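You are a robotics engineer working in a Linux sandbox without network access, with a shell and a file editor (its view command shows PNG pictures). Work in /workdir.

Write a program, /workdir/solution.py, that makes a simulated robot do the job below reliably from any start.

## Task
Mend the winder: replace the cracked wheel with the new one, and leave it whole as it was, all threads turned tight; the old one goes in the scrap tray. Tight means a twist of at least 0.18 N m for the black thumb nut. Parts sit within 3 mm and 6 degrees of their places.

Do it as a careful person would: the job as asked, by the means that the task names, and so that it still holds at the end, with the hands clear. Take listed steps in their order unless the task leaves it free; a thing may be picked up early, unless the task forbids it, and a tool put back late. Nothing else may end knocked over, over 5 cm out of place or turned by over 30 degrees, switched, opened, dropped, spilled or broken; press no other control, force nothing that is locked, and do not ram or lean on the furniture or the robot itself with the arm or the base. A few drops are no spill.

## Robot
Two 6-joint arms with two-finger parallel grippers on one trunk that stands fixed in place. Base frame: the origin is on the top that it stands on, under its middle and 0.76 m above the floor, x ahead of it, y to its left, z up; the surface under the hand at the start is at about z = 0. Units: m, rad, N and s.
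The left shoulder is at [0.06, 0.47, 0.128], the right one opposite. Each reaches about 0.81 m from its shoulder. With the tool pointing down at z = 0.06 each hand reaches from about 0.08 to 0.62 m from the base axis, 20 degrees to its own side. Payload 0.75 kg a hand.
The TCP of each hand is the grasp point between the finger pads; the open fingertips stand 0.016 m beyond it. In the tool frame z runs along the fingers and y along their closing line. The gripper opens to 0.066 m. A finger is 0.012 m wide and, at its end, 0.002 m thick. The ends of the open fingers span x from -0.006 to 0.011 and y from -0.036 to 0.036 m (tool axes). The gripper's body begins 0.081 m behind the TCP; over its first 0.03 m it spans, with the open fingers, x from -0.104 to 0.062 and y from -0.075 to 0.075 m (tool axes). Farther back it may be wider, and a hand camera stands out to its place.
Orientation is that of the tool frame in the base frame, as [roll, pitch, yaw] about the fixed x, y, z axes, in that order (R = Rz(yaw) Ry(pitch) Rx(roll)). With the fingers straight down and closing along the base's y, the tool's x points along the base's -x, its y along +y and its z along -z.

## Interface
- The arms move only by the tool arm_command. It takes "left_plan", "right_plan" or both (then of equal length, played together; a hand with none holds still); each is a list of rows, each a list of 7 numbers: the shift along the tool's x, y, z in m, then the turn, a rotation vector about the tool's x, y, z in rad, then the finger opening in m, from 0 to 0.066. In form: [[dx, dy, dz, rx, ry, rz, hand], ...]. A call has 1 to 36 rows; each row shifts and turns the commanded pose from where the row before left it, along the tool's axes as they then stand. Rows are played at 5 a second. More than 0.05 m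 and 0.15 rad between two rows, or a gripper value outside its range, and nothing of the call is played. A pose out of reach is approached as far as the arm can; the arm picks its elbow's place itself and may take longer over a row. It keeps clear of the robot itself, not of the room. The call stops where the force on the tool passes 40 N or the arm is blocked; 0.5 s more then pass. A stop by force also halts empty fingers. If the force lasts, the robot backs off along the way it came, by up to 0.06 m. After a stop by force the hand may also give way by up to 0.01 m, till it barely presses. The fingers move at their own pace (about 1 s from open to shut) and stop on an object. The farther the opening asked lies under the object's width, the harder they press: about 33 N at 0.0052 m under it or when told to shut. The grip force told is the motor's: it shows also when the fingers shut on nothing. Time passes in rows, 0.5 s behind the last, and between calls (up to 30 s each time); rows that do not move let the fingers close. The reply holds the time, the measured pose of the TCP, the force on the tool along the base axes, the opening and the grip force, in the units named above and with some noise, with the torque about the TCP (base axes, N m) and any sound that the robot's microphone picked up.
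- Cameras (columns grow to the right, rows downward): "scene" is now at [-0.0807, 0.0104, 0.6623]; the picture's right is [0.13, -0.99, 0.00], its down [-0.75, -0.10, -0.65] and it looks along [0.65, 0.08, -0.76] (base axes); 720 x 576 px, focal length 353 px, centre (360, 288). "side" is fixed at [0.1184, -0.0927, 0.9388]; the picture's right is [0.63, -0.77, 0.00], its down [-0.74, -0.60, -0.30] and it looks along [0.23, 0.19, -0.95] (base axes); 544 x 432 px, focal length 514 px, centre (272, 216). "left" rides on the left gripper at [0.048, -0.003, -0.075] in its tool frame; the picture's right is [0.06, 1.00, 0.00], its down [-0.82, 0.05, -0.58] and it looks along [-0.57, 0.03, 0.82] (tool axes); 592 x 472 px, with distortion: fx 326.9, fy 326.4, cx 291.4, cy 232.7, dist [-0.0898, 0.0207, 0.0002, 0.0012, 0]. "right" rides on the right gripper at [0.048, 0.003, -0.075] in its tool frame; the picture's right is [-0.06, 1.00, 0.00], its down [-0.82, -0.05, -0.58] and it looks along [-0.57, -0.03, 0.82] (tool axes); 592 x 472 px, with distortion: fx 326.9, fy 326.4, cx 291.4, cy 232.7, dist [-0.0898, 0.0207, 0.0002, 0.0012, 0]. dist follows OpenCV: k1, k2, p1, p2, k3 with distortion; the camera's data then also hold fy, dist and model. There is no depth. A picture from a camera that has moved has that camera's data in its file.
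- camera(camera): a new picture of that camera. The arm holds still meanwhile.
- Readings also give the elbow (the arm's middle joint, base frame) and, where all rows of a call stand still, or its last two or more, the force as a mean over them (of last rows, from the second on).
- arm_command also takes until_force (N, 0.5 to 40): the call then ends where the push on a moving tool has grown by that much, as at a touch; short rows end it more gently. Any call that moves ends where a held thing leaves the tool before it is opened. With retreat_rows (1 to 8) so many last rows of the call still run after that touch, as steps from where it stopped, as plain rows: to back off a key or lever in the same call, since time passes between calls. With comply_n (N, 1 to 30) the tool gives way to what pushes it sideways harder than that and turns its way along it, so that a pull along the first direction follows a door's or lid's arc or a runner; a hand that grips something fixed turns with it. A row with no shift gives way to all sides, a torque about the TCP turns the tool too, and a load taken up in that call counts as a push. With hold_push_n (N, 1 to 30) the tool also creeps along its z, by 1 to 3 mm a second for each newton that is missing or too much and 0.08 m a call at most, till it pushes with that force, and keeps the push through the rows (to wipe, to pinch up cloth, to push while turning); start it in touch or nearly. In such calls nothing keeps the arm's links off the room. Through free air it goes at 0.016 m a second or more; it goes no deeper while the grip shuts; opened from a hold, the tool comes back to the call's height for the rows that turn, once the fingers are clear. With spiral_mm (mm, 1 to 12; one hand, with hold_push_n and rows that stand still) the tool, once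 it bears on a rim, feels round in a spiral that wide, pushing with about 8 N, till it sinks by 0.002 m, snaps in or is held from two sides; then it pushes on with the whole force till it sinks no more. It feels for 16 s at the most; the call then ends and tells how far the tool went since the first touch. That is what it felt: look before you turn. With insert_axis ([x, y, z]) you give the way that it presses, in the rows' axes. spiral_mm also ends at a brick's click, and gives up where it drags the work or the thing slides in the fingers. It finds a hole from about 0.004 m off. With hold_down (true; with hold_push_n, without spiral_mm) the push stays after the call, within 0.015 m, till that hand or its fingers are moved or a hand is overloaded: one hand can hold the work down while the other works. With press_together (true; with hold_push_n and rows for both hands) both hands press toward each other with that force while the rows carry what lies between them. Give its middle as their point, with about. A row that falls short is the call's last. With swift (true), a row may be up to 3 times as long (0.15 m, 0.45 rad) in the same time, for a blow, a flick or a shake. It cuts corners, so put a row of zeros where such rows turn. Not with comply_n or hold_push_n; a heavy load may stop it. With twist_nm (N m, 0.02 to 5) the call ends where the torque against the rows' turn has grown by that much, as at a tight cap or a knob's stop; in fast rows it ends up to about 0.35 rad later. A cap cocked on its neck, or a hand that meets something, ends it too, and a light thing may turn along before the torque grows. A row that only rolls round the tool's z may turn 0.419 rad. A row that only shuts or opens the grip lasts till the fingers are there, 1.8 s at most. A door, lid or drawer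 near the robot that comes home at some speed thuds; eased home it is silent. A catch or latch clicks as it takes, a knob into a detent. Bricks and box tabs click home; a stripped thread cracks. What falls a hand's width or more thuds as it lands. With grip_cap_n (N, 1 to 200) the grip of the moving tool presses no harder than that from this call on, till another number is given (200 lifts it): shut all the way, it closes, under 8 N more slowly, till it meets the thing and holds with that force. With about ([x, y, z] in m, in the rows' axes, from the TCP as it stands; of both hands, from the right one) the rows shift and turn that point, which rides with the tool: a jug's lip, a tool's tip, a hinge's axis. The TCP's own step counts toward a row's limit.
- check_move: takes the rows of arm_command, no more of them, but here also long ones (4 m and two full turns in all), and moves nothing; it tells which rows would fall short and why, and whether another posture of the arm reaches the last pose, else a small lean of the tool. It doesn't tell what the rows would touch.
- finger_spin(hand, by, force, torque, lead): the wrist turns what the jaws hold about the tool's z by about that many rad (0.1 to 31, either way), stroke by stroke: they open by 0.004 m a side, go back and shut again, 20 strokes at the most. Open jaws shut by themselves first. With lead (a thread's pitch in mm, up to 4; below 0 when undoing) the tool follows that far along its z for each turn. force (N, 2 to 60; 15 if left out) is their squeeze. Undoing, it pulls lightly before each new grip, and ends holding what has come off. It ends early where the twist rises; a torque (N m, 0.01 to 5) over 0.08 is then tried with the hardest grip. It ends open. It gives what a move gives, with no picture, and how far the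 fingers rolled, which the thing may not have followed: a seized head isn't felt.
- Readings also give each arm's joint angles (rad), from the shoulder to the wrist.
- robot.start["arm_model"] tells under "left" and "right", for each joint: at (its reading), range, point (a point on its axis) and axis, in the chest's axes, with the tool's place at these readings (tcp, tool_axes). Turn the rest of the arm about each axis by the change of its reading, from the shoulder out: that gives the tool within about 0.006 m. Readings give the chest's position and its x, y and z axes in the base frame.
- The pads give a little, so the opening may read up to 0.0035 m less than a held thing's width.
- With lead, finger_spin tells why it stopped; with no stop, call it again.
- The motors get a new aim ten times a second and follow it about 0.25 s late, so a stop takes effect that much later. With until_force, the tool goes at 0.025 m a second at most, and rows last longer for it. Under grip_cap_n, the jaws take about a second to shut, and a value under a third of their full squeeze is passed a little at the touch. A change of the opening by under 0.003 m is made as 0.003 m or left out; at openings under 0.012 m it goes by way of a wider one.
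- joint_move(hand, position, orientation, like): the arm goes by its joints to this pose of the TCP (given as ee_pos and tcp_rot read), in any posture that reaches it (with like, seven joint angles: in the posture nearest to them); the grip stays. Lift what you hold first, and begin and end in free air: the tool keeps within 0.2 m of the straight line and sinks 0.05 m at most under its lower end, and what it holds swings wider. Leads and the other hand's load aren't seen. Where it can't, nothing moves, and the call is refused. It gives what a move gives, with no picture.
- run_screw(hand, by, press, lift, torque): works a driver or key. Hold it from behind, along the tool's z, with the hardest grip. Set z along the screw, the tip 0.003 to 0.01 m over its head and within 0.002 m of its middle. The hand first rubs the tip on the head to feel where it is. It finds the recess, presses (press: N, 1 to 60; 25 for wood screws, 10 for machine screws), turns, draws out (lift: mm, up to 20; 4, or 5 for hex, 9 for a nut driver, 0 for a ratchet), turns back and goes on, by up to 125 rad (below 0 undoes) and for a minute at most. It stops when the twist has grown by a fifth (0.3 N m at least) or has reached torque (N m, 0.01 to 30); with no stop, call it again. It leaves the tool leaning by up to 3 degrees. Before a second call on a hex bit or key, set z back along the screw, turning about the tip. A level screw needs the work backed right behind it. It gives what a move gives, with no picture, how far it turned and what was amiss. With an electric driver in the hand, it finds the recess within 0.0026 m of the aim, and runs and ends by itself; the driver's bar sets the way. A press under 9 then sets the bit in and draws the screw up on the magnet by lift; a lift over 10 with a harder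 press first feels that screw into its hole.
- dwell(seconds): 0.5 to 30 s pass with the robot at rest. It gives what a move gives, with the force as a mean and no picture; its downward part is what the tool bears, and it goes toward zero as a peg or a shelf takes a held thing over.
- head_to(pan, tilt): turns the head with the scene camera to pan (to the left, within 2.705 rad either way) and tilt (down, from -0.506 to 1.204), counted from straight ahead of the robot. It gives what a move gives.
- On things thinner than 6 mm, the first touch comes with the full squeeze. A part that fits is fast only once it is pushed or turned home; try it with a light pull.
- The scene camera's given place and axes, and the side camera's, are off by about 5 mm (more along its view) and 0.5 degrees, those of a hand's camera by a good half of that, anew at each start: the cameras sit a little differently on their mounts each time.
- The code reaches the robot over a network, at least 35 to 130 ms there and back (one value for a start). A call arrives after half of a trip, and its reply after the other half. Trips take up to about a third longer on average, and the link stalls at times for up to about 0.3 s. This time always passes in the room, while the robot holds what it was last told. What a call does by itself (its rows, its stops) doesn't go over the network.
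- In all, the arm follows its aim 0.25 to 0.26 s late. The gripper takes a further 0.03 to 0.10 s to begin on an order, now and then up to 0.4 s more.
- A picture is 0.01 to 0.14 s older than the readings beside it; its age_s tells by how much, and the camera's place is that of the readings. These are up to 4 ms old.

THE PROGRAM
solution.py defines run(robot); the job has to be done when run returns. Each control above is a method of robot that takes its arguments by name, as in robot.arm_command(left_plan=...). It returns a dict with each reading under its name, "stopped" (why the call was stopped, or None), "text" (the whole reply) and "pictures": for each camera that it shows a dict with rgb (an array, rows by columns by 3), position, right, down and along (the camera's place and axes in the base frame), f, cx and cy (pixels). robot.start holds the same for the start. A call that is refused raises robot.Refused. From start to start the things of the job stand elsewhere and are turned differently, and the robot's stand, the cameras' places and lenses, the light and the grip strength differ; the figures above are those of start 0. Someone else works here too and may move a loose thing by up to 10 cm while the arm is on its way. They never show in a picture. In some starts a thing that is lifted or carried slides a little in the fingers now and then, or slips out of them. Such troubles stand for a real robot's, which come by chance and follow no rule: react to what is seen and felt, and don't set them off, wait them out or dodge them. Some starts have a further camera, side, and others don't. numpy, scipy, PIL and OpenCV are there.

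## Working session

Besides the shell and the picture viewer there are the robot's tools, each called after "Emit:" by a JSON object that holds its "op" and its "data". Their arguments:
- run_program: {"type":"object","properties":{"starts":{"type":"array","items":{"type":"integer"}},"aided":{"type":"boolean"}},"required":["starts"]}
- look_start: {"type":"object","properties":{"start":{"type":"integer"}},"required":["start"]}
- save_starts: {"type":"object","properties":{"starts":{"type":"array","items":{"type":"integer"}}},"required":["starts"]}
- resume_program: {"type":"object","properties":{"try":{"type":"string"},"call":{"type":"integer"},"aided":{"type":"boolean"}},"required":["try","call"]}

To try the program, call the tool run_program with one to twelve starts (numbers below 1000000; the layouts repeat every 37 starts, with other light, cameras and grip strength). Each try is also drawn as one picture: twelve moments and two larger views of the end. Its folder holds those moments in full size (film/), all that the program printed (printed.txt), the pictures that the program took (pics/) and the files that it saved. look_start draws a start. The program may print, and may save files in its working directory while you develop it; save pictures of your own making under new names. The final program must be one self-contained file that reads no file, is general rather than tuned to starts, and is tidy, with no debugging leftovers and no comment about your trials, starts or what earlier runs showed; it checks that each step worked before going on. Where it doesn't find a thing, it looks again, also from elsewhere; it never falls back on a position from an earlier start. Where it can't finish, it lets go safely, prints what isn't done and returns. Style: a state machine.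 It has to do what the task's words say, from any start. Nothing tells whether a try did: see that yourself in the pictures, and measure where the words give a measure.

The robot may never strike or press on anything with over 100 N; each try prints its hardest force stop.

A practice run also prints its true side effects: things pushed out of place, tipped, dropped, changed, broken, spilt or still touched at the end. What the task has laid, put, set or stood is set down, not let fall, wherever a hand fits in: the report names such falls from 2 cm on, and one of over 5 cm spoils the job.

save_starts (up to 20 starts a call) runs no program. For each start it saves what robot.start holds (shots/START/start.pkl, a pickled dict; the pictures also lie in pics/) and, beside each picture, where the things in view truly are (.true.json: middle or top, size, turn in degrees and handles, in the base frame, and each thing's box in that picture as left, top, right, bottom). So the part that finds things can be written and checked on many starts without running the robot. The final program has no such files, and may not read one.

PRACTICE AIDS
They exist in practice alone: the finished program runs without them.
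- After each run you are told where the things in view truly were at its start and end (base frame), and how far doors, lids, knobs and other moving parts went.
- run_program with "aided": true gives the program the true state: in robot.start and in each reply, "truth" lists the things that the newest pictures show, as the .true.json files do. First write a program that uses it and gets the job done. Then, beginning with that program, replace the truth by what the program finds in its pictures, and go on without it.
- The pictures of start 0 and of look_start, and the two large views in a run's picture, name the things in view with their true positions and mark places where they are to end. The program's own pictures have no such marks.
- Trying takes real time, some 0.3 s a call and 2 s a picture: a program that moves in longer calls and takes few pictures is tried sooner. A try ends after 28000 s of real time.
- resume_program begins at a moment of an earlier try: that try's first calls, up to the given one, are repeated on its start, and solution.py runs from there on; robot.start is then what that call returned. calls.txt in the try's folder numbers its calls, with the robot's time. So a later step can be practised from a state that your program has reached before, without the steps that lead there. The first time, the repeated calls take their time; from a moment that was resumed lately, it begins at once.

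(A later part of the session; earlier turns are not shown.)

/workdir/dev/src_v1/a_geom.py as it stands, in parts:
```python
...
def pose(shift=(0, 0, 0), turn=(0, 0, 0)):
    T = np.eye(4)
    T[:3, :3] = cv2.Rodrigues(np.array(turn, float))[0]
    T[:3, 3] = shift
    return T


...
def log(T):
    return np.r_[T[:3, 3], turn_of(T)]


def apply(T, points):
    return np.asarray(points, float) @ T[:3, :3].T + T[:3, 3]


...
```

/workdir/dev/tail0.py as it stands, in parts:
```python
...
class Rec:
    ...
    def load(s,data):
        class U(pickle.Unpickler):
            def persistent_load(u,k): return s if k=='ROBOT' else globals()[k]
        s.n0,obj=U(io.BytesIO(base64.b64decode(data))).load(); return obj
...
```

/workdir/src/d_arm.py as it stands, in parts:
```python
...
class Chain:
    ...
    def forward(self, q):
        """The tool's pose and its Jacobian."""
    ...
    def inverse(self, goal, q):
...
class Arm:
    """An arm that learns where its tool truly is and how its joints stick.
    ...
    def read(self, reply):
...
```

View /workdir/dev/a.png

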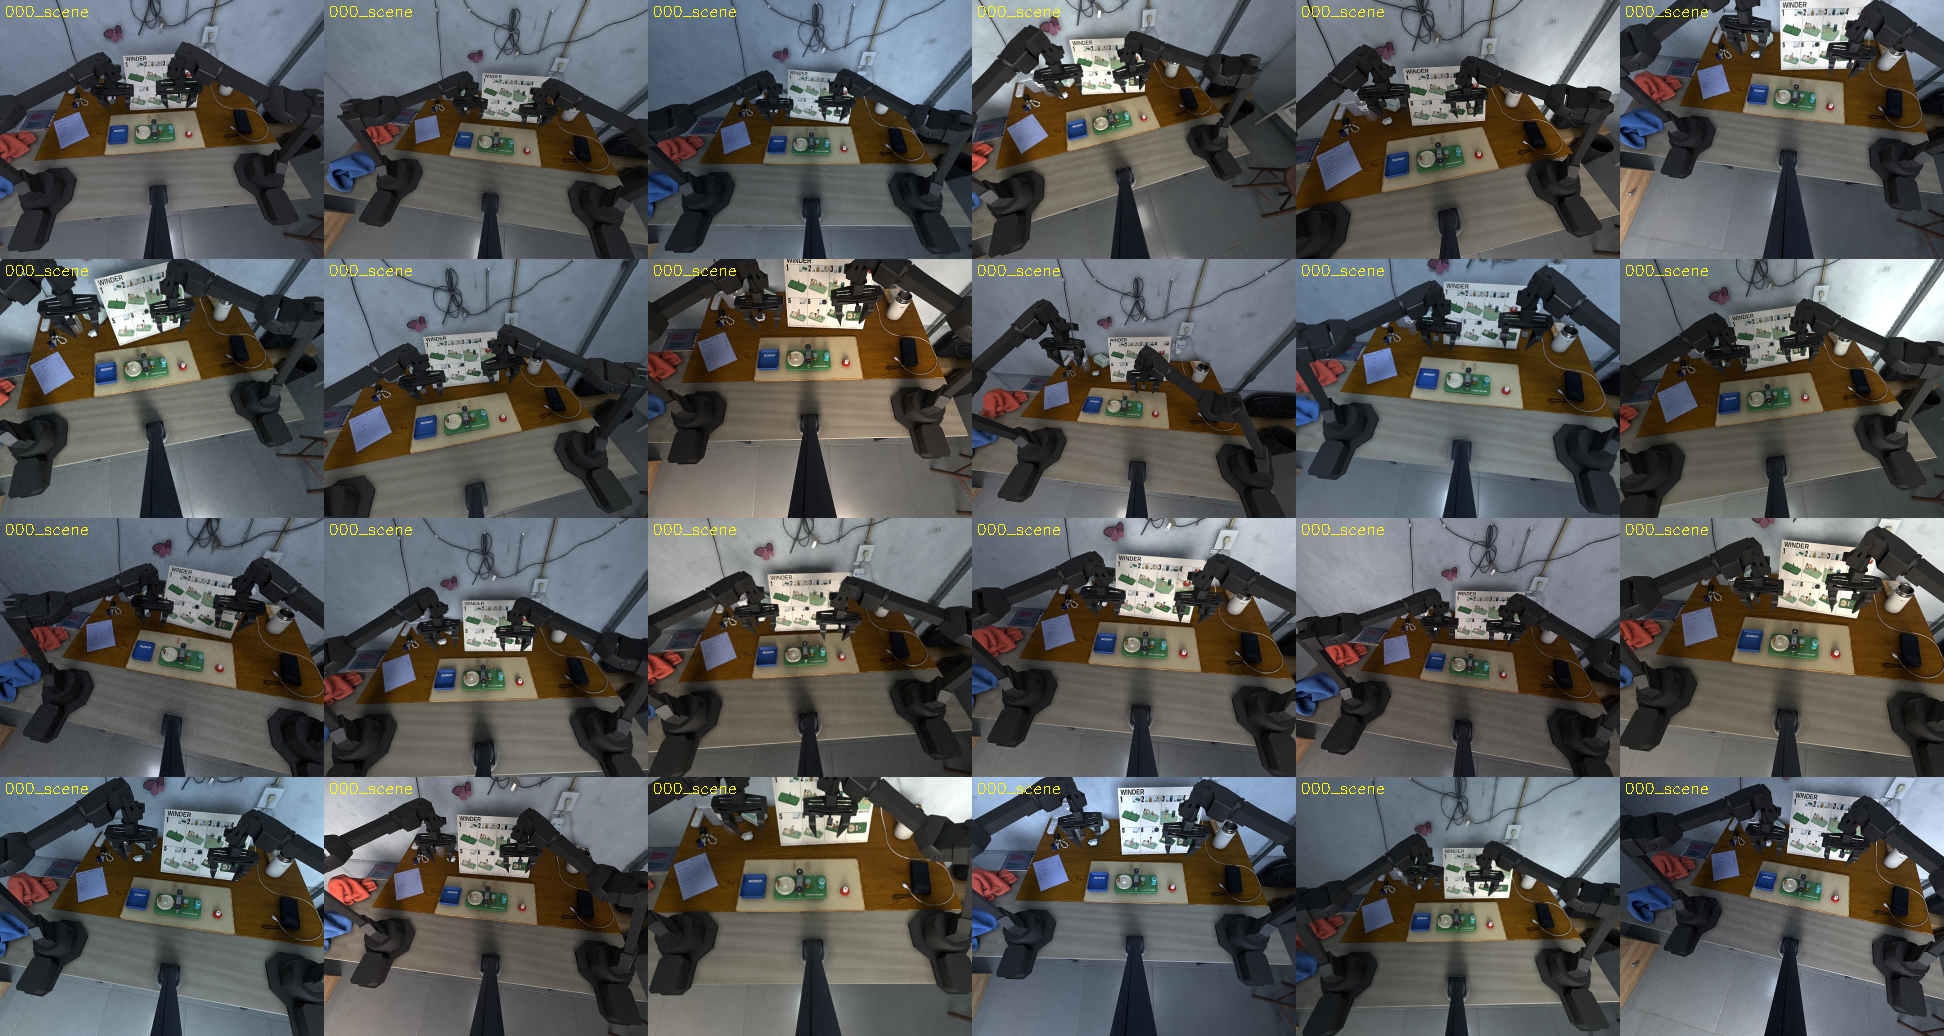

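```bash
cd /workdir; cat > dev/an6.py <<'E'
exec(open('/workdir/dev/common.py').read())
np.set_printoptions(precision=1, suppress=True, linewidth=220)
start,lg,notes=pickle.load(open('runs/010_start0/log.pkl','rb'))
lg=lg[:136]+pickle.load(open('runs/011_start0/log.pkl','rb'))[1]
class R: pass
R.start=start
L=Arm(R,'left'); T=L.chain.forward(L.q)[0]
for i,(n,k,r) in enumerate(lg):
    if 'left_ee_pos' not in r: continue
    rows=k.get('left_plan',[]); Ts=[]
    for row in rows: T=T@pose(np.array(row[:3])*1000,row[3:6]); Ts.append(T)
    q0=L.q.copy(); L.read(r)
    if 103<i<121 or 150<i<178:
        lead=L.chain.inverse(Ts[-2],L.q)
        print(i+1,len(rows),'dq',(L.q-q0)*1000,'lead-q',(lead-L.q)*1000,'tip',apply(L.chain.forward(L.q)[0],(0,0,16.5)))
E
python dev/an6.py
```

```text
105 7 dq [-0.3 -0.1 -7.   1.   9.2  0.3] lead-q [ -3.  -17.   15.8   7.5  -7.7 -16.5] tip [320.1   4.7  69.4]
106 8 dq [-0.2  3.1 -5.3 -0.2  7.1 -0.2] lead-q [ -3.1   7.4  14.4   4.2  -8.8 -16. ] tip [320.    5.1  69.4]
107 8 dq [ -0.6  16.3 -18.3   0.5  11.9  -0.2] lead-q [ -2.6  -6.   27.3   3.6 -13.7 -16. ] tip [320.8   4.2  66.1]
108 7 dq [  0.1  -0.9  27.5   0.  -24.5   0.1] lead-q [ -3.3 -16.9  21.9   4.   -9.1 -16.3] tip [319.9   5.7  58.4]
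109 7 dq [ -0.6 -14.   -3.7  -1.3   3.3  -0.1] lead-q [ -2.6 -42.3  13.9   5.3  -6.4 -16.1] tip [321.   5.  67.]
110 7 dq [ 0.4  0.2 -4.9  6.8  4.9 -2.1] lead-q [ -3.6 -18.3  15.    6.2  -4.9 -14.1] tip [319.6   4.   68.3]
111 7 dq [-0.3 -0.4 -5.4 -3.9  6.9 -1.6] lead-q [ -2.9 -17.8  15.7   2.8  -7.1 -14.6] tip [320.5   4.6  70.2]
112 8 dq [ 0.5  5.3  1.8 -1.6 -7.1  0.2] lead-q [ -3.8   4.6   8.5   6.    3.5 -16.3] tip [320.9   4.   66.8]
113 7 dq [-0.2  0.2 -1.7  2.   4.2  0.1] lead-q [ -3.1 -18.5  12.2   7.9  -1.  -16.3] tip [320.4   4.3  67.2]
114 7 dq [-0.2 -0.1 -1.5  3.8 -1.5  1.7] lead-q [ -3.1 -18.2  11.9   5.1   2.5 -17.9] tip [320.1   3.3  67.7]
115 7 dq [ 0.3 -0.4 -0.1 -4.2  5.2  1.8] lead-q [ -3.6 -17.9  10.5   4.3  -0.5 -18. ] tip [320.2   4.6  67.9]
116 7 dq [-0.2 -0.8  1.2  2.2 -7.5  0.3] lead-q [ -3.1 -17.5   9.1   6.1   7.3 -16.5] tip [320.5   3.2  68. ]
117 7 dq [ 0.2 -0.5  0.3 -1.7  5.6  0.1] lead-q [ -3.4 -17.8   9.9   6.5   1.4 -16.3] tip [320.2   4.5  68.2]
118 7 dq [ 0.2  0.5 -4.7 -0.4  7.1  1.6] lead-q [ -3.5 -18.7  14.8   7.9  -5.7 -17.9] tip [319.9   4.8  69.3]
119 8 dq [  1.9  -4.1  21.9  -1.8 -24.5   0.1] lead-q [ -5.2 -45.7  18.9   7.   -6.6 -16.3] tip [319.4   4.5  65. ]
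120 7 dq [ 0.7 -0.1 -3.2 -3.4  3.8  3. ] lead-q [ -4.  -19.1  13.1   4.7  -3.1 -19.2] tip [319.7   4.7  66. ]
152 4 dq [ -0.2 -23.3  45.5  -0.2 -62.9  -1.5] lead-q [  1.2 -45.7  31.    8.3 -10.7 -11.6] tip [322.    2.5  59.9]
153 8 dq [ 0.5  7.2 -8.9 -1.8  2.6  1.7] lead-q [ -2.9   2.4  20.9   7.3  -8.  -18.3] tip [322.7   1.5  58.7]
154 7 dq [-0.  -0.5 25.1 -0.2 -2.1 -0.4] lead-q [ -2.3 -16.2  16.6   5.7  -3.5 -16.2] tip [319.8   6.9  51.5]
155 8 dq [  0.  -14.1   9.6  -1.   -5.1   0. ] lead-q [ -2.4 -36.8   3.1   6.5  -0.7 -16.6] tip [319.7   7.4  56.2]
156 7 dq [  0.2  -1.    3.7   3.2 -14.1   2.4] lead-q [ -2.6 -15.7   8.7  10.3  -1.3 -18.9] tip [320.1   5.1  55.6]
157 7 dq [0.2 0.1 1.2 0.5 3.2 3.2] lead-q [ -2.6 -16.7  11.   10.6  -8.4 -19.8] tip [319.4   5.9  55.2]
158 7 dq [ 1.1 -1.   0.4 -0.6 -5.1  1.9] lead-q [ -3.5 -15.8  12.1   7.3  -5.2 -18.5] tip [319.5   4.7  55.6]
159 7 dq [ 0.4 -0.2 -1.4 -1.6  4.6  0.1] lead-q [ -2.8 -16.6  14.    8.3 -10.5 -16.7] tip [319.3   5.3  56.1]
160 7 dq [ 0.4 -0.2  0.9 -0.1  0.2 -0.1] lead-q [ -2.8 -16.7  12.    6.8 -10.  -16.5] tip [319.1   5.5  56. ]
161 7 dq [ 0.3 -0.4  3.4  0.1 -8.5  1.7] lead-q [ -2.7 -16.7   9.7   2.4  -3.2 -18.3] tip [319.4   4.6  55.2]
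162 7 dq [ 0.4 -0.3  4.  -0.6 -1.   1.3] lead-q [ -2.8 -16.8   9.    1.4  -5.8 -17.9] tip [318.9   5.3  54.1]
163 8 dq [ 0.2 -6.4  5.8 -0.8 -5.5 -2.9] lead-q [ -2.6 -38.    7.3   6.6  -1.9 -24.8] tip [319.    5.2  55.8]
164 7 dq [  0.7   0.1 -32.2  -1.8  23.8   0.1] lead-q [ -3.1 -17.1  16.9   7.6 -12.1 -18.8] tip [320.6   2.3  65.3]
165 7 dq [-0.2 16.7 -2.9  0.   2.2 -0. ] lead-q [ -2.2   3.5  16.2   5.8  -9.2 -18.6] tip [320.3   3.   57.3]
166 7 dq [-0.1 -0.8  0.  -2.3  2.9 -0.1] lead-q [ -2.3 -16.4  13.5   2.8  -7.5 -18.5] tip [320.5   3.8  57.7]
167 7 dq [ 0.5  0.1  0.2 -1.5 -4.8  2. ] lead-q [ -2.9 -17.3  13.2   7.5  -2.6 -20.6] tip [321.    2.9  57.6]
168 7 dq [-0.4 -0.   1.1 -0.4  2.2 -1.9] lead-q [ -2.1 -17.1  12.    6.4  -4.2 -16.8] tip [320.9   3.7  57.3]
169 7 dq [ 0.1  0.  -1.2  3.9  2.7  1.7] lead-q [ -2.5 -17.1  14.1   7.8  -7.6 -20.3] tip [320.    3.6  57.6]
170 7 dq [ 0.3 -0.3  0.9 -1.6 -3.2 -0.1] lead-q [ -2.7 -16.9  12.    2.1  -3.2 -18.6] tip [320.3   3.2  57.5]
171 7 dq [ 0.1 -0.6  4.  -0.1 -1.8  0. ] lead-q [ -2.5 -16.5   8.7   5.3  -1.8 -18.7] tip [320.    3.8  56.6]
172 7 dq [-0.2 -0.8  2.5 -3.1 -5.1  1.1] lead-q [ -2.2 -16.2  10.1   4.   -0.3 -19.7] tip [320.9   3.7  56.3]
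173 7 dq [ 0.3 -0.4 -0.2 -0.5  3.1 -9.7] lead-q [ -2.7 -16.6  12.5   6.2  -8.  -21.2] tip [320.6   4.2  56.6]
174 7 dq [ 0.  -0.  -0.1 -1.8  0.2  0.1] lead-q [ -2.5 -17.   12.4  12.2  -5.1 -18. ] tip [320.9   4.3  56.6]
175 7 dq [ 0.6 -0.4 -0.7  5.1  3.3  2. ] lead-q [ -3.  -16.6  13.    9.1  -8.2 -19.9] tip [319.4   4.1  57.1]
176 7 dq [-1.8  0.4  0.8 -1.7 -1.1  0.7] lead-q [ -8.  -17.4  11.6   8.3  -3.8 -18.7] tip [320.6   4.7  56.6]
177 7 dq [ 0.1 -0.6 -0.2  2.1  5.   0.3] lead-q [ -3.7 -16.4  12.6  11.1 -10.1 -18.3] tip [319.7   5.4  57. ]
```

```bash
cd /workdir; ls; ls src dev runs; wc -l src/*.py dev/*.py; cat src/a_geom.py src/b_model.py
```

```text
dev
pics
runs
shots
solution.py
src
start0
dev:
a.png
an1.py
an2.py
an3.py
an4.py
an5.py
an6.py
b.png
ba.py
common.py
e1.py
e10.py
e2.py
e3.py
e4.py
e5.py
e6.py
e7.py
e8.py
e9.py
fing.py
fits.pkl
grid.py
lib0.py
look0.py
m1.png
mk.sh
mont.py
par.json
src_v1
t1.py
t2.py
tab.py
tail0.py
vis.py

runs:
003_start0
004_start6
005_start3
006_start0
007_start0
008_start0
009_start0
010_start0
011_start0
012_start0

src:
a_geom.py
b_model.py
c_vision.py
d_arm.py
   69 src/a_geom.py
   64 src/b_model.py
  185 src/c_vision.py
  269 src/d_arm.py
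   14 dev/an1.py
    8 dev/an2.py
   30 dev/an3.py
   17 dev/an4.py
   17 dev/an5.py
   15 dev/an6.py
   67 dev/ba.py
   25 dev/common.py
   20 dev/e1.py
   52 dev/e10.py
   22 dev/e2.py
   17 dev/e3.py
   42 dev/e4.py
   27 dev/e5.py
   26 dev/e6.py
   39 dev/e7.py
   61 dev/e8.py
   49 dev/e9.py
   48 dev/fing.py
   15 dev/grid.py
   93 dev/lib0.py
   20 dev/look0.py
   11 dev/mont.py
   14 dev/t1.py
   15 dev/t2.py
   12 dev/tab.py
   28 dev/tail0.py
  101 dev/vis.py
 1492 total
"""Replace the cracked wheel of the bobbin winder.

Lengths are millimetres. Places are kept in the winder's frame: the origin lies on the table
under the wheel's axle, x runs along the bridge, y toward the crank wheel and z up.
"""
import math

import cv2
import numpy as np
from numpy.linalg import inv, norm
from scipy.spatial.transform import Rotation


class Trouble(Exception):
    """A step did not work."""


# ---------------------------------------------------------------- poses

def pose(shift=(0, 0, 0), turn=(0, 0, 0)):
    T = np.eye(4)
    T[:3, :3] = cv2.Rodrigues(np.array(turn, float))[0]
    T[:3, 3] = shift
    return T


def turn_of(T):
    return Rotation.from_matrix(T[:3, :3]).as_rotvec()


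def log(T):
    return np.r_[T[:3, 3], turn_of(T)]


def apply(T, points):
    return np.asarray(points, float) @ T[:3, :3].T + T[:3, 3]


def level(x, y, z, yaw=0.0):
    return pose((x, y, z), (0, 0, yaw))


def raised(T, by):
    return level(0, 0, by) @ T


def yaw_of(T):
    return math.atan2(-T[0, 1], T[1, 1])


def tilt_of(T):
    return math.acos(min(1.0, abs(T[2, 2])))


def wrap(angle, period=2 * math.pi):
    return (angle + period / 2) % period - period / 2


def nearest_rotation(columns):
    U, _, V = np.linalg.svd(np.array(columns, float).T)
    return U @ V


def spread(*sigmas):
    return np.diag(np.hstack(sigmas).astype(float) ** 2)


DOWN = np.diag([-1.0, 1.0, -1.0, 1.0])


# ---------------------------------------------------------------- shapes

COLOURS = dict(green=(39, 74, 47), beige=(88, 86, 69), cream=(114, 115, 101), steel=(72, 78, 84),
               brass=(80, 58, 12), teal=(17, 78, 84), white=(140, 146, 146), black=(27, 29, 31),
               brown=(52, 38, 30), blue=(15, 36, 76), red=(92, 25, 18), wood=(78, 60, 40))


class Solid:
    """An upright prism: a rectangle of half sides `half`, rounded out by r."""

    def __init__(self, colour, at, z, r, half=(0, 0), bevel=0.0, foot=0.0, traced=True):
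        self.colour, self.at, self.z, self.r, self.half = COLOURS[colour], at, z, r, half
        self.traced = traced
        angle = (np.arange(64) + 0.5) * math.pi / 32
        ring = np.c_[np.cos(angle), np.sin(angle)]
        rings = ((z[0], r - foot), (z[0] + foot, r), (z[1] - bevel, r), (z[1], r - bevel))
        self.points = np.vstack([np.c_[at + np.sign(ring) * half + radius * ring, np.full(64, h)]
                                 for h, radius in rings])

    def depth(self, origin, rays):
        """Where each ray first meets the solid (inf where it misses)."""
        slices = np.linspace(self.z[1], self.z[0], 2 + int((self.z[1] - self.z[0]) / 2.5))
        t = (slices[:, None] - origin[2]) / rays[:, 2]
        x, y = (np.maximum(np.abs(origin[i] + t * rays[:, i] - self.at[i]) - self.half[i], 0)
                for i in (0, 1))
        return np.where((x * x + y * y < self.r ** 2) & (t > 0), t, np.inf).min(0)


O = (0, 0)
BOARD_Z = 9.0
STUD_X = 41.0
BOARD = [Solid('beige', (25, 0), (0, BOARD_Z), 8, (116, 246), traced=False),
         *[Solid('wood', (115, y), (BOARD_Z, 23), 1, (18, 3), traced=False) for y in (-30, 30)]]
WINDER = [
    Solid('green', O, (13, 23.2), 19.2, (35.8, 90.8), bevel=3),
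    Solid('cream', (0, 60.9), (24.7, 37.8), 40, bevel=1.2, foot=1.2),
    Solid('brown', (2, 91), (37, 67), 8, traced=False),
    Solid('brass', (0, -32.9), (26, 39.5), 12, bevel=1, traced=False),
    Solid('brass', (0, -32.9), (39, 50), 6, traced=False),
    Solid('teal', (0, -32.9), (50, 60.5), 10, traced=False),
    Solid('steel', (0, -32.9), (61, 62), 10.15),
    Solid('teal', (0, -88), (26, 64), 12.4, traced=False),
    Solid('white', (0, -88), (64.2, 65.75), 12.45),
    Solid('teal', (0, -88), (65.75, 65.85), 11),
    Solid('white', (0, -88), (65.85, 65.95), 4.9),
    *[Solid('green', (x, 0), (23, 52), 8, traced=False) for x in (-STUD_X, STUD_X)],
    *[Solid('steel', (x, 0), (52, 73), 3, traced=False) for x in (-STUD_X, STUD_X)],
    Solid('steel', O, (23, 57), 2.5, traced=False)]
NUT = [Solid('black', O, (4.2, 14.2), 13.47, bevel=0.8)]
BRIDGE = [Solid('steel', O, (0, 7.5), 9.9, (43.5, 0), bevel=0.5)]
TRAY = [Solid('blue', O, (0, 22), 8, (47, 42))]


def wheel(colour):
    return [Solid(colour, O, (0, 11), 20, bevel=1, foot=1), Solid('white', O, (11, 25), 9, bevel=0.5),
            Solid('black', O, (25, 25.1), 3.1)]


# One finger's outline toward the hand camera, in the tool frame, from the pad's plane outward.
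FINGER = np.array([(19, 28, -39), (13.3, 14.9, -10), (7.94, 2.55, 17.3), (7.94, 0, 17.3),
                   (-1.82, 0, 17.3), (-10.7, 2.2, -10), (-20, 4.5, -39)])
TIP = 16.5
```

```bash
cd /workdir; cat src/c_vision.py
```

```text
# ---------------------------------------------------------------- pictures

class View:
    """A picture with its lens."""

    def __init__(self, picture):
        self.rgb = picture['rgb'].astype(np.float32)
        self.f = np.array([picture['f'], picture.get('fy', picture['f'])])
        self.centre = np.array([picture['cx'], picture['cy']])
        self.dist = np.array(picture.get('dist', np.zeros(5)), float)
        self.place = pose(np.array(picture['position']) * 1000)
        self.place[:3, :3] = nearest_rotation([picture[k] for k in ('right', 'down', 'along')])
        self.free = np.ones(self.rgb.shape[:2], np.uint8)

    def pixels(self, points):
        x, y = (points[:, :2] / np.maximum(points[:, 2:], 1e-3)).T
        k1, k2, p1, p2, k3 = self.dist
        r = np.minimum(x * x + y * y, 2.5)
        gain = 1 + r * (k1 + r * (k2 + r * k3))
        return np.c_[x * gain + 2 * p1 * x * y + p2 * (r + 2 * x * x),
                     y * gain + 2 * p2 * x * y + p1 * (r + 2 * y * y)] * self.f + self.centre

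    def rays(self, pixels):
        rays = np.c_[(pixels - self.centre) / self.f, np.ones(len(pixels))]
        for _ in range(5):
            rays[:, :2] += (pixels - self.pixels(rays)) / self.f
        return rays

    def usable(self, pixels):
        height, width = self.free.shape
        u, v = np.moveaxis(np.round(pixels).astype(int), -1, 0)
        inside = (u >= 2) & (v >= 2) & (u < width - 2) & (v < height - 2)
        return inside & (self.free[np.clip(v, 0, height - 1), np.clip(u, 0, width - 1)] > 0)

    def colours(self, pixels, image=None):
        grid = pixels.reshape(len(pixels), -1, 2).astype(np.float32)
        out = cv2.remap(self.rgb if image is None else image, grid, None, cv2.INTER_LINEAR,
                        borderMode=cv2.BORDER_REPLICATE)
        return out.reshape(pixels.shape[:-1] + (3,))

    def mask_fingers(self, tool, gap):
        """Leave the fingers out of all later searches; `tool` is their pose before the camera."""
        height, width = self.free.shape
        for side in (1, -1):
            rim = self.pixels(apply(tool, (FINGER[1:6] + (0, gap / 2, 0)) * (1, side, 1)))
            border = width * (0.5 + side)
            out, down = rim[0] - rim[1], rim[-1] - rim[-2]
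            shoulder = rim[1] + out * (216 - rim[1, 1]) / out[1]
            polygon = [(border, 216), shoulder, *rim[1:], rim[-1] + down * height / down[1], (border, height)]
            cv2.fillPoly(self.free, [np.round(polygon).astype(np.int32)], 0)
        self.free = cv2.erode(self.free, np.ones((3, 3), np.uint8))


class Edges:
    """Points on a body's outline with their pixels, outward normals and expected colour step."""

    def __init__(self, points, pixels, normals, steps):
        self.points, self.pixels, self.normals = points, pixels, normals
        steps = steps - 0.8 * steps.mean(1, keepdims=True)
        self.steps = steps / norm(steps, axis=1, keepdims=True)

    def __len__(self):
        return len(self.points)

    def search(self, view, reach):
        """How far along each normal the step lies, and how strong it is."""
        along = np.arange(-reach - 3, reach + 3.01, 0.5)
        across = self.normals[:, ::-1] * (-1, 1)
        grid = (self.pixels[:, None, None] + along[:, None, None] * self.normals[:, None, None]
                + np.array([-1.5, 0, 1.5])[:, None] * across[:, None, None])
        profile = np.einsum('nsc,nc->ns', view.colours(grid).mean(2), self.steps)
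        x = np.arange(-6, 7) / 2
        kernel = -x * np.exp(-x * x / 2)
        slope = np.lib.stride_tricks.sliding_window_view(profile, 13, axis=1) @ kernel
        slope *= view.usable(grid[:, 6:-6, 1]) * 2 / np.abs(kernel).sum()
        along = along[6:-6]
        best = (slope * np.exp(-0.3 * (along / reach) ** 2)).argmax(1)
        j = np.clip(best, 1, len(along) - 2)
        a, b, c = (slope[np.arange(len(j)), j + k] for k in (-1, 0, 1))
        return along[j] + np.clip((a - c) / np.minimum(a - 2 * b + c, -1e-6) / 4, -0.5, 0.5), b * (j == best)


def trace(view, T, points, tangents):
    pixels = view.pixels(apply(T, points))
    way = view.pixels(apply(T, points + 0.01 * tangents / norm(tangents, axis=1, keepdims=True))) - pixels
    return pixels, way[:, ::-1] * (1, -1) / np.maximum(norm(way, axis=1, keepdims=True), 1e-9)


def outline(view, solids, T, others, spacing=4.0):
    """The visible silhouette of `solids` at pose T before the camera, among (solids, pose) pairs."""
    owner, points, tangents = [np.zeros(0, int)], [np.zeros((0, 3))], [np.zeros((0, 3))]
    for k, solid in enumerate(solids):
        seen = apply(T, solid.points)
        if not solid.traced or seen[:, 2].min() < 10:
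            continue
        flat = seen[:, :2] / seen[:, 2:] * view.f
        a = cv2.convexHull(flat.astype(np.float32), returnPoints=False)[:, 0]
        b = np.roll(a, -1)
        length = np.r_[0, np.cumsum(norm(flat[b] - flat[a], axis=1))]
        count = int(np.clip(length[-1] / spacing, 12, 400))
        at = (np.arange(count) + 0.5) * length[-1] / count
        i = np.searchsorted(length, at) - 1
        way = solid.points[b[i]] - solid.points[a[i]]
        owner.append(np.full(count, k))
        points.append(solid.points[a[i]] + way * ((at - length[i]) / np.diff(length)[i])[:, None])
        tangents.append(way)
    owner, points, tangents = np.hstack(owner), np.vstack(points), np.vstack(tangents)
    pixels, normals = trace(view, T, points, tangents)
    seen = apply(T, points)
    keep = (view.usable(pixels + 3 * normals) & view.usable(pixels - 3 * normals)
            & (np.abs(seen[:, :2]).max(1) < 1.3 * seen[:, 2]))
    owner, points, pixels, normals, depth = (v[keep] for v in (owner, points, pixels, normals, seen[:, 2]))
    n = np.arange(len(owner))
    rays = view.rays(np.vstack([pixels - 2 * normals, pixels + 3 * normals]))
    hits, colours = [], []
    for group, place in [(solids, T), *others]:
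        eye = inv(place)
        hits += [solid.depth(eye[:3, 3], rays @ eye[:3, :3].T) for solid in group]
        colours += [solid.colour for solid in group]
    hits = np.array(hits)
    hits[owner, n] = np.minimum(hits[owner, n], depth + 0.5)
    hits[owner, n + len(n)] = np.inf
    inner, outer = hits.argmin(0).reshape(2, -1)
    behind = hits.min(0)[len(n):]
    steps = np.array(colours, float)[inner] - np.array(colours, float)[outer]
    keep = (inner == owner) & np.isfinite(behind) & (behind > depth - 2.5) & (np.abs(steps).max(1) > 15)
    return Edges(points[keep], pixels[keep], normals[keep], steps[keep])


def finger_edges(view, T, gap):
    points, tangents = [], []
    for side in (1, -1):
        rim = (FINGER + (0, gap / 2, 0)) * (1, side, 1)
        for k, first, count in ((1, 0.3, 20), (3, 0.2, 8), (4, 0.1, 14)):
            way = rim[k + 1] - rim[k]
            points.append(rim[k] + np.linspace(first, 0.85, count)[:, None] * way)
            tangents.append(np.tile(-side * way, (count, 1)))
    points = np.vstack(points)
    return Edges(points, *trace(view, T, points, np.vstack(tangents)), -np.ones((len(points), 3)))


class Fit:
    """A body's pose before the camera, drawn from a guess onto the edges in the picture."""

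    def __init__(self, view, edges_at, guess, doubt, reaches, start=None):
        self.pose, self.doubt, self.share, self.count = guess if start is None else start, doubt, 0.0, 0
        prior = inv(doubt)
        for reach in reaches:
            edges = edges_at(self.pose)
            if len(edges) < 10:
                self.share, self.count = 0.0, 0
                return
            offset, strength = edges.search(view, reach)
            found = edges.pixels + offset[:, None] * edges.normals
            trust = np.clip(strength / 6, 0, 1) ** 2 * (strength > 2) / 1.5 ** 2
            for k in range(6):
                seen = apply(self.pose, edges.points)
                pixels = view.pixels(seen)
                slope = np.stack([((view.pixels(seen + 0.01 * axis) - pixels) * edges.normals).sum(1) / 0.01
                                  for axis in np.eye(3)], 1) @ self.pose[:3, :3]
                J = np.c_[slope, np.cross(edges.points, slope)]
                miss = ((found - pixels) * edges.normals).sum(1)
                weight = trust / (1 + (miss / max(0.8, reach * 0.65 ** k)) ** 2) ** 2
                self.doubt = inv(J.T @ (J * weight[:, None]) + prior)
                step = self.doubt @ (J.T @ (weight * miss) + prior @ log(inv(self.pose) @ guess))
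                self.pose = self.pose @ pose(step[:3], step[3:])
            self.good = (np.abs(miss) < 1.2) & (strength > 2)
            self.edges, self.count, self.share = edges, int(self.good.sum()), self.good.mean()


def best_shift(view, edges, reach):
    """The turn of the camera that lays the edges best onto the picture, within `reach` pixels."""
    if len(edges) < 10:
        return np.eye(4)
    soft = cv2.GaussianBlur(view.rgb, (0, 0), 2)
    steps = np.arange(-reach, reach + 1, 3.0)
    shifts = np.stack(np.meshgrid(steps, steps), -1).reshape(-1, 2)
    inner, outer = ((edges.pixels + k * edges.normals)[:, None] + shifts for k in (-4, 4))
    score = np.einsum('nsc,nc->ns', view.colours(inner, soft) - view.colours(outer, soft), edges.steps)
    score = np.clip(score, -15, 15) * view.usable(inner) * view.usable(outer)
    middle = np.median(edges.pixels, 0)
    rays = view.rays(np.array([middle, middle + shifts[score.sum(0).argmax()]]))
    return pose(turn=np.cross(*(rays / norm(rays, axis=1, keepdims=True))))
```

```bash
cd /workdir; cat src/d_arm.py
```

```text
# ---------------------------------------------------------------- arms

JOINTS = [0, 1, 3, 4, 5, 6]
SHOULDER, ELBOW, ROLL = 1, 2, 5
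# This bend only draws the wrist toward the shoulder. A stretched arm holds it loosely.
BEND = np.array([0, -0.47, 1, 0, -0.53, 0])


class Chain:
    """An arm's kinematics as its motors read them, in the base frame."""

    def __init__(self, start, side):
        model = start['arm_model'][side]
        chest = np.array(start['chest position']) * 1000
        self.rest = np.array(model['at'])[JOINTS]
        self.limits = np.array(model['range'])[JOINTS]
        self.points = np.array(model['point'])[JOINTS] * 1000 + chest
        self.axes = np.array(model['axis'])[JOINTS]
        self.axes /= norm(self.axes, axis=1, keepdims=True)
        self.tool = pose(np.array(model['tcp']) * 1000 + chest)
        self.tool[:3, :3] = nearest_rotation(model['tool_axes'])
        self.roll_sense = float(np.sign(self.axes[ROLL] @ self.tool[:3, 2]))

    def forward(self, q):
        """The tool's pose and its Jacobian."""
        T, points, axes = np.eye(4), [], []
        for point, axis, angle in zip(self.points, self.axes, q - self.rest):
            points.append(apply(T, point))
            axes.append(T[:3, :3] @ axis)
            joint = pose(turn=axis * angle)
            joint[:3, 3] = point - joint[:3, :3] @ point
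            T = T @ joint
        T = T @ self.tool
        return T, np.vstack([np.cross(axes, T[:3, 3] - points).T, np.array(axes).T])

    def inverse(self, goal, q):
        q = np.array(q, float)
        scale = np.array([1, 1, 1, 200, 200, 200.0])
        for _ in range(40):
            T, J = self.forward(q)
            miss = np.r_[goal[:3, 3] - T[:3, 3], turn_of(goal @ inv(T))] * scale
            if norm(miss) < 0.005:
                return q
            J = J * scale[:, None]
            step = np.linalg.solve(J.T @ J + 4 * np.eye(6), J.T @ miss)
            q += step * min(1, 0.3 / np.abs(step).max())
        raise Trouble('a pose is out of reach')


class Arm:
    """An arm that learns where its tool truly is and how its joints stick.

    `errors` holds the joints' zero offsets, the camera's offset on its mount, the winder's place
    in the base frame and a remainder that is only valid near the present posture.
    """
    OFFSETS, MOUNT, WINDER, LOCAL = slice(0, 6), slice(6, 12), slice(12, 16), slice(16, 22)
    LOCAL_DOUBT = spread([0.5] * 3, [0.002] * 3)

    def __init__(self, robot, side):
        self.robot, self.side, self.chain = robot, side, Chain(robot.start, side)
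        self.errors = np.zeros(22)
        self.doubt = spread([0.02, 0.015, 0.02, 0.05, 0.05, 0.05], [3] * 3, [0.005] * 3,
                            [12, 12, 2, 0.04], np.sqrt(np.diag(self.LOCAL_DOUBT)))
        self.q = None
        self.read(robot.start)
        self.aim, self.command = self.q.copy(), self.chain.forward(self.q)[0]
        self.opening = self.gap
        self.mount = inv(self.chain.forward(self.q)[0]) @ View(robot.start['pictures'][side]).place
        self.friction = np.array([[0, -13, 4, 2, -2, 0], [2, 20, 5, 2, 2, 3]]) * 1e-3
        self.friction_doubt = spread([0.005] * 6, [0.003] * 6)

    # ---- where the tool is

    def read(self, reply):
        self.reply = reply
        self.gap = reply[self.side + '_finger_gap'] * 1000
        q = np.array(reply[self.side + '_joint angles'])[JOINTS]
        T, J = self.chain.forward(q)
        turn = Rotation.from_euler('xyz', reply[self.side + '_tcp_rot']) * Rotation.from_matrix(T[:3, :3]).inv()
        miss = np.r_[np.array(reply[self.side + '_ee_pos']) * 1000 - T[:3, 3], turn.as_rotvec()]
        weight = 1 / np.array([0.12] * 3 + [0.001] * 3)
        q += np.linalg.lstsq(np.vstack([J * weight[:, None], np.eye(6) / 0.0005]),
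                             np.r_[miss * weight, np.zeros(6)], rcond=None)[0]
        if self.q is not None:
            travel = np.abs(q - self.q) @ [1, 1, 0.5, 0.5, 0.5, 0.1]
            self.forget(math.exp(-0.05 - travel / 0.3))
        self.q = q

    def forget(self, keep):
        self.errors[self.LOCAL] *= keep
        self.doubt[self.LOCAL] *= keep
        self.doubt[:, self.LOCAL] *= keep
        self.doubt[self.LOCAL, self.LOCAL] += (1 - keep ** 2) * self.LOCAL_DOUBT

    def tool(self, q=None, errors=None):
        e = self.errors if errors is None else errors
        T = self.chain.forward((self.q if q is None else q) + e[self.OFFSETS])[0]
        T[:3, :3] = pose(turn=e[self.LOCAL][3:])[:3, :3] @ T[:3, :3]
        T[:3, 3] += e[self.LOCAL][:3]
        return inv(level(*e[self.WINDER])) @ T

    def lens(self, errors=None):
        """The camera's pose in the tool frame."""
        e = (self.errors if errors is None else errors)[self.MOUNT]
        return self.mount @ pose(e[:3], e[3:])

    def eye(self, errors=None):
        return self.tool(errors=errors) @ self.lens(errors)

    def joints_for(self, goal, near=None):
        e = self.errors
        T = level(*e[self.WINDER]) @ goal
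        T[:3, :3] = pose(turn=-e[self.LOCAL][3:])[:3, :3] @ T[:3, :3]
        T[:3, 3] -= e[self.LOCAL][:3]
        return self.chain.inverse(T, (self.q if near is None else near) + e[self.OFFSETS]) - e[self.OFFSETS]

    def expect(self, model):
        """The pose that `model` makes of the errors, its Jacobian and its covariance."""
        T = model(self.errors)
        G = np.stack([log(inv(T) @ model(self.errors + 1e-4 * axis)) / 1e-4 for axis in np.eye(22)], 1)
        return T, G, G @ self.doubt @ G.T

    def learn(self, expected, fit):
        T, G, S = expected
        gain = self.doubt @ G.T @ inv(S)
        self.errors = self.errors + gain @ log(inv(T) @ fit.pose)
        self.doubt = self.doubt - gain @ (S - fit.doubt) @ gain.T
        self.doubt = (self.doubt + self.doubt.T) / 2

    def picture(self):
        return View(self.robot.camera(camera=self.side)['pictures'][self.side])

    # ---- moving

    def rows_to(self, aim):
        """Rows that take the command straight to the joints `aim`."""
        step = log(inv(self.command) @ self.chain.forward(aim)[0])
        n = max(1, math.ceil(norm(step[:3]) / 25), math.ceil(norm(step[3:]) / 0.14))
        self.aim = np.array(aim)
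        return [self.row(step[:3] / n @ pose(turn=step[3:] * k / n)[:3, :3], step[3:] / n) for k in range(n)]

    def rows_rolling(self, to, pace=0.41):
        by = to - self.aim[ROLL]
        n = max(1, math.ceil(abs(by) / pace))
        self.aim[ROLL] = to
        return [self.row(turn=(0, 0, self.chain.roll_sense * by / n)) for _ in range(n)]

    def row(self, shift=(0, 0, 0), turn=(0, 0, 0)):
        self.command = self.command @ pose(shift, turn)
        return [*(float(v) / 1000 for v in shift), *map(float, turn), self.opening / 1000]

    def rows_still(self, count=1, opening=None):
        if opening is not None:
            self.opening = opening
        return [self.row()] * count

    def play(self, rows, **options):
        for k in range(0, len(rows), 36):
            self.read(self.robot.arm_command(**{self.side + '_plan': rows[k:k + 36]}, **options))
            if self.reply['stopped']:
                self.lose_aim()
                raise Trouble(f"the {self.side} arm was stopped: {self.reply['stopped']}")

    def lose_aim(self):
        """After a call that moved the command in its own way."""
        self.aim, self.command = self.q.copy(), self.chain.forward(self.q)[0]
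        self.friction_doubt += spread([0.005] * 6, [0] * 6)

    def follow(self, path, free=True, relax=True, **options):
        """Lead the joints along `path`, each ahead by its friction; in free air, learn that friction."""
        sag, drag = self.friction
        rows, way, before, start = [], np.zeros(6), self.q, self.q
        for q in path:
            now = np.where(np.abs(q - before) > 3e-4, np.sign(q - before), 0)
            start = np.where(now * way < 0, before, start)
            way, before = np.where(now, now, way), np.where(now, q, before)
            rows += self.rows_to(q + sag + way * drag)
        lead = self.aim.copy()
        rows += self.rows_still(2)
        self.play(rows + (self.rows_to(path[-1] + sag) if relax else []), **options)
        travel = np.minimum(0.3, np.abs(path[-1] - start))
        self.friction_doubt += spread(0.0005 + 0.005 * travel, [0.0004] * 6)
        if free:
            H = np.c_[np.eye(6), np.diag(way)]
            surprise = lead - self.q - H @ self.friction.ravel()
            slid = (way != 0) & (((self.q - start) * way > 0.002) | (surprise * way > 0))
            noise = spread(np.where(slid, 0.0018, 0.02)) + np.outer(BEND, BEND) * 0.015 ** 2
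            gain = self.friction_doubt @ H.T @ inv(H @ self.friction_doubt @ H.T + noise)
            self.friction = self.friction + (gain @ surprise).reshape(2, 6)
            self.friction_doubt -= gain @ H @ self.friction_doubt

    def line(self, goal, step=20.0):
        """Joint positions along the straight line to `goal`, rolling the way the wrist can."""
        T = self.tool()
        turn = wrap(yaw_of(goal) - yaw_of(T))
        straight = self.joints_for(pose(goal[:3, 3]) @ pose(turn=turn_of(T)))
        sense = (self.tool(straight + np.eye(6)[ROLL] * 0.01) @ inv(self.tool(straight)))[1, 0] > 0
        if abs(straight[ROLL] + (turn if sense else -turn)) > self.chain.limits[ROLL, 1] - 0.1:
            turn -= math.copysign(2 * math.pi, turn)
        lean = turn_of(inv(level(0, 0, 0, turn) @ T) @ goal)
        shift = goal[:3, 3] - T[:3, 3]
        n = max(1, math.ceil(norm(shift) / step), math.ceil((abs(turn) + norm(lean)) / 0.12))
        path = [self.q]
        for k in np.arange(1, n + 1) / n:
            between = level(0, 0, 0, k * turn) @ T @ pose(turn=k * lean)
            between[:3, 3] = T[:3, 3] + k * shift
            path.append(self.joints_for(between, path[-1]))
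        return path[1:]

    def move(self, goal, step=20.0, free=True, **options):
        self.follow(self.line(goal, step), free, **options)

    def reach(self, goal, within=2.0, tries=4, step=20.0):
        for _ in range(tries):
            self.move(goal, step)
            if norm(self.tool()[:3, 3] - goal[:3, 3]) < within:
                return

    def grip(self, opening):
        self.play(self.rows_still(3, opening))

    def swing(self, point, z):
        """The joints after the shoulder alone has brought `point` of the tool to the height z."""
        q, nudge = self.q.copy(), np.eye(6)[SHOULDER] * 1e-3
        for _ in range(4):
            now = apply(self.tool(q), point)[2]
            q += nudge * (z - now) / (apply(self.tool(q + nudge), point)[2] - now)
        return q

    def line_up(self, goal, point, height, within=0.4):
        """Stop `height` over `goal`, so that the shoulder alone takes `point` of the tool onto it.

        Sticking joints cannot make small steps, so a joint that is off is drawn back and sent anew.
        """
        target = apply(goal, point)
        wanted = self.joints_for(goal)
        nudge = np.eye(6)[SHOULDER] * 1e-3
        wanted += nudge * height / (apply(self.tool(wanted + nudge), point)[2] - target[2])
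        if np.abs(wanted - self.q).max() > 0.03:
            self.move(self.tool(wanted), step=10)
        for _ in range(25):
            q = self.swing(point, target[2])
            T = self.tool(q)
            miss = (target - apply(T, point))[:2]
            off = wanted - self.q
            if abs(off[ELBOW]) < 0.025:
                off -= off[ELBOW] * BEND
            coarse = np.abs(off) > [0.004, 1, 0.001, 0.014, 0.016, 0.007]
            coarse[SHOULDER] = abs(apply(self.tool(), point)[2] - target[2] - height) > 2.5
            if not coarse.any() and norm(miss) < within:
                return True
            if not coarse.any():
                J = np.stack([apply(self.tool(q + np.eye(6)[j] * 1e-3), point) - apply(T, point)
                              for j in (3, 4)], 1) / 1e-3
                off[3:5] = np.linalg.lstsq(J[:2], miss, rcond=None)[0]
                coarse[3:5] = np.abs(off[3:5]) * norm(J[:2], axis=0) > within * 0.6
            end = self.q + off * coarse
            run_up = np.where(coarse & (np.abs(off) < 0.012), end - 0.016 * np.sign(off), (self.q + end) / 2)
            self.follow([run_up, run_up, (run_up + end) / 2, end])
        return False

    def sink(self, point, z, press=0.0):
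        """Lower `point` of the tool to z with the shoulder alone; `press` aims that much lower."""
        end = self.swing(point, z - press)
        n = max(2, math.ceil(abs(end[SHOULDER] - self.q[SHOULDER]) / 0.006))
        self.follow([self.q + (end - self.q) * k / n for k in range(1, n + 1)], free=not press, relax=not press)
        return apply(self.tool(), point)[2]
```

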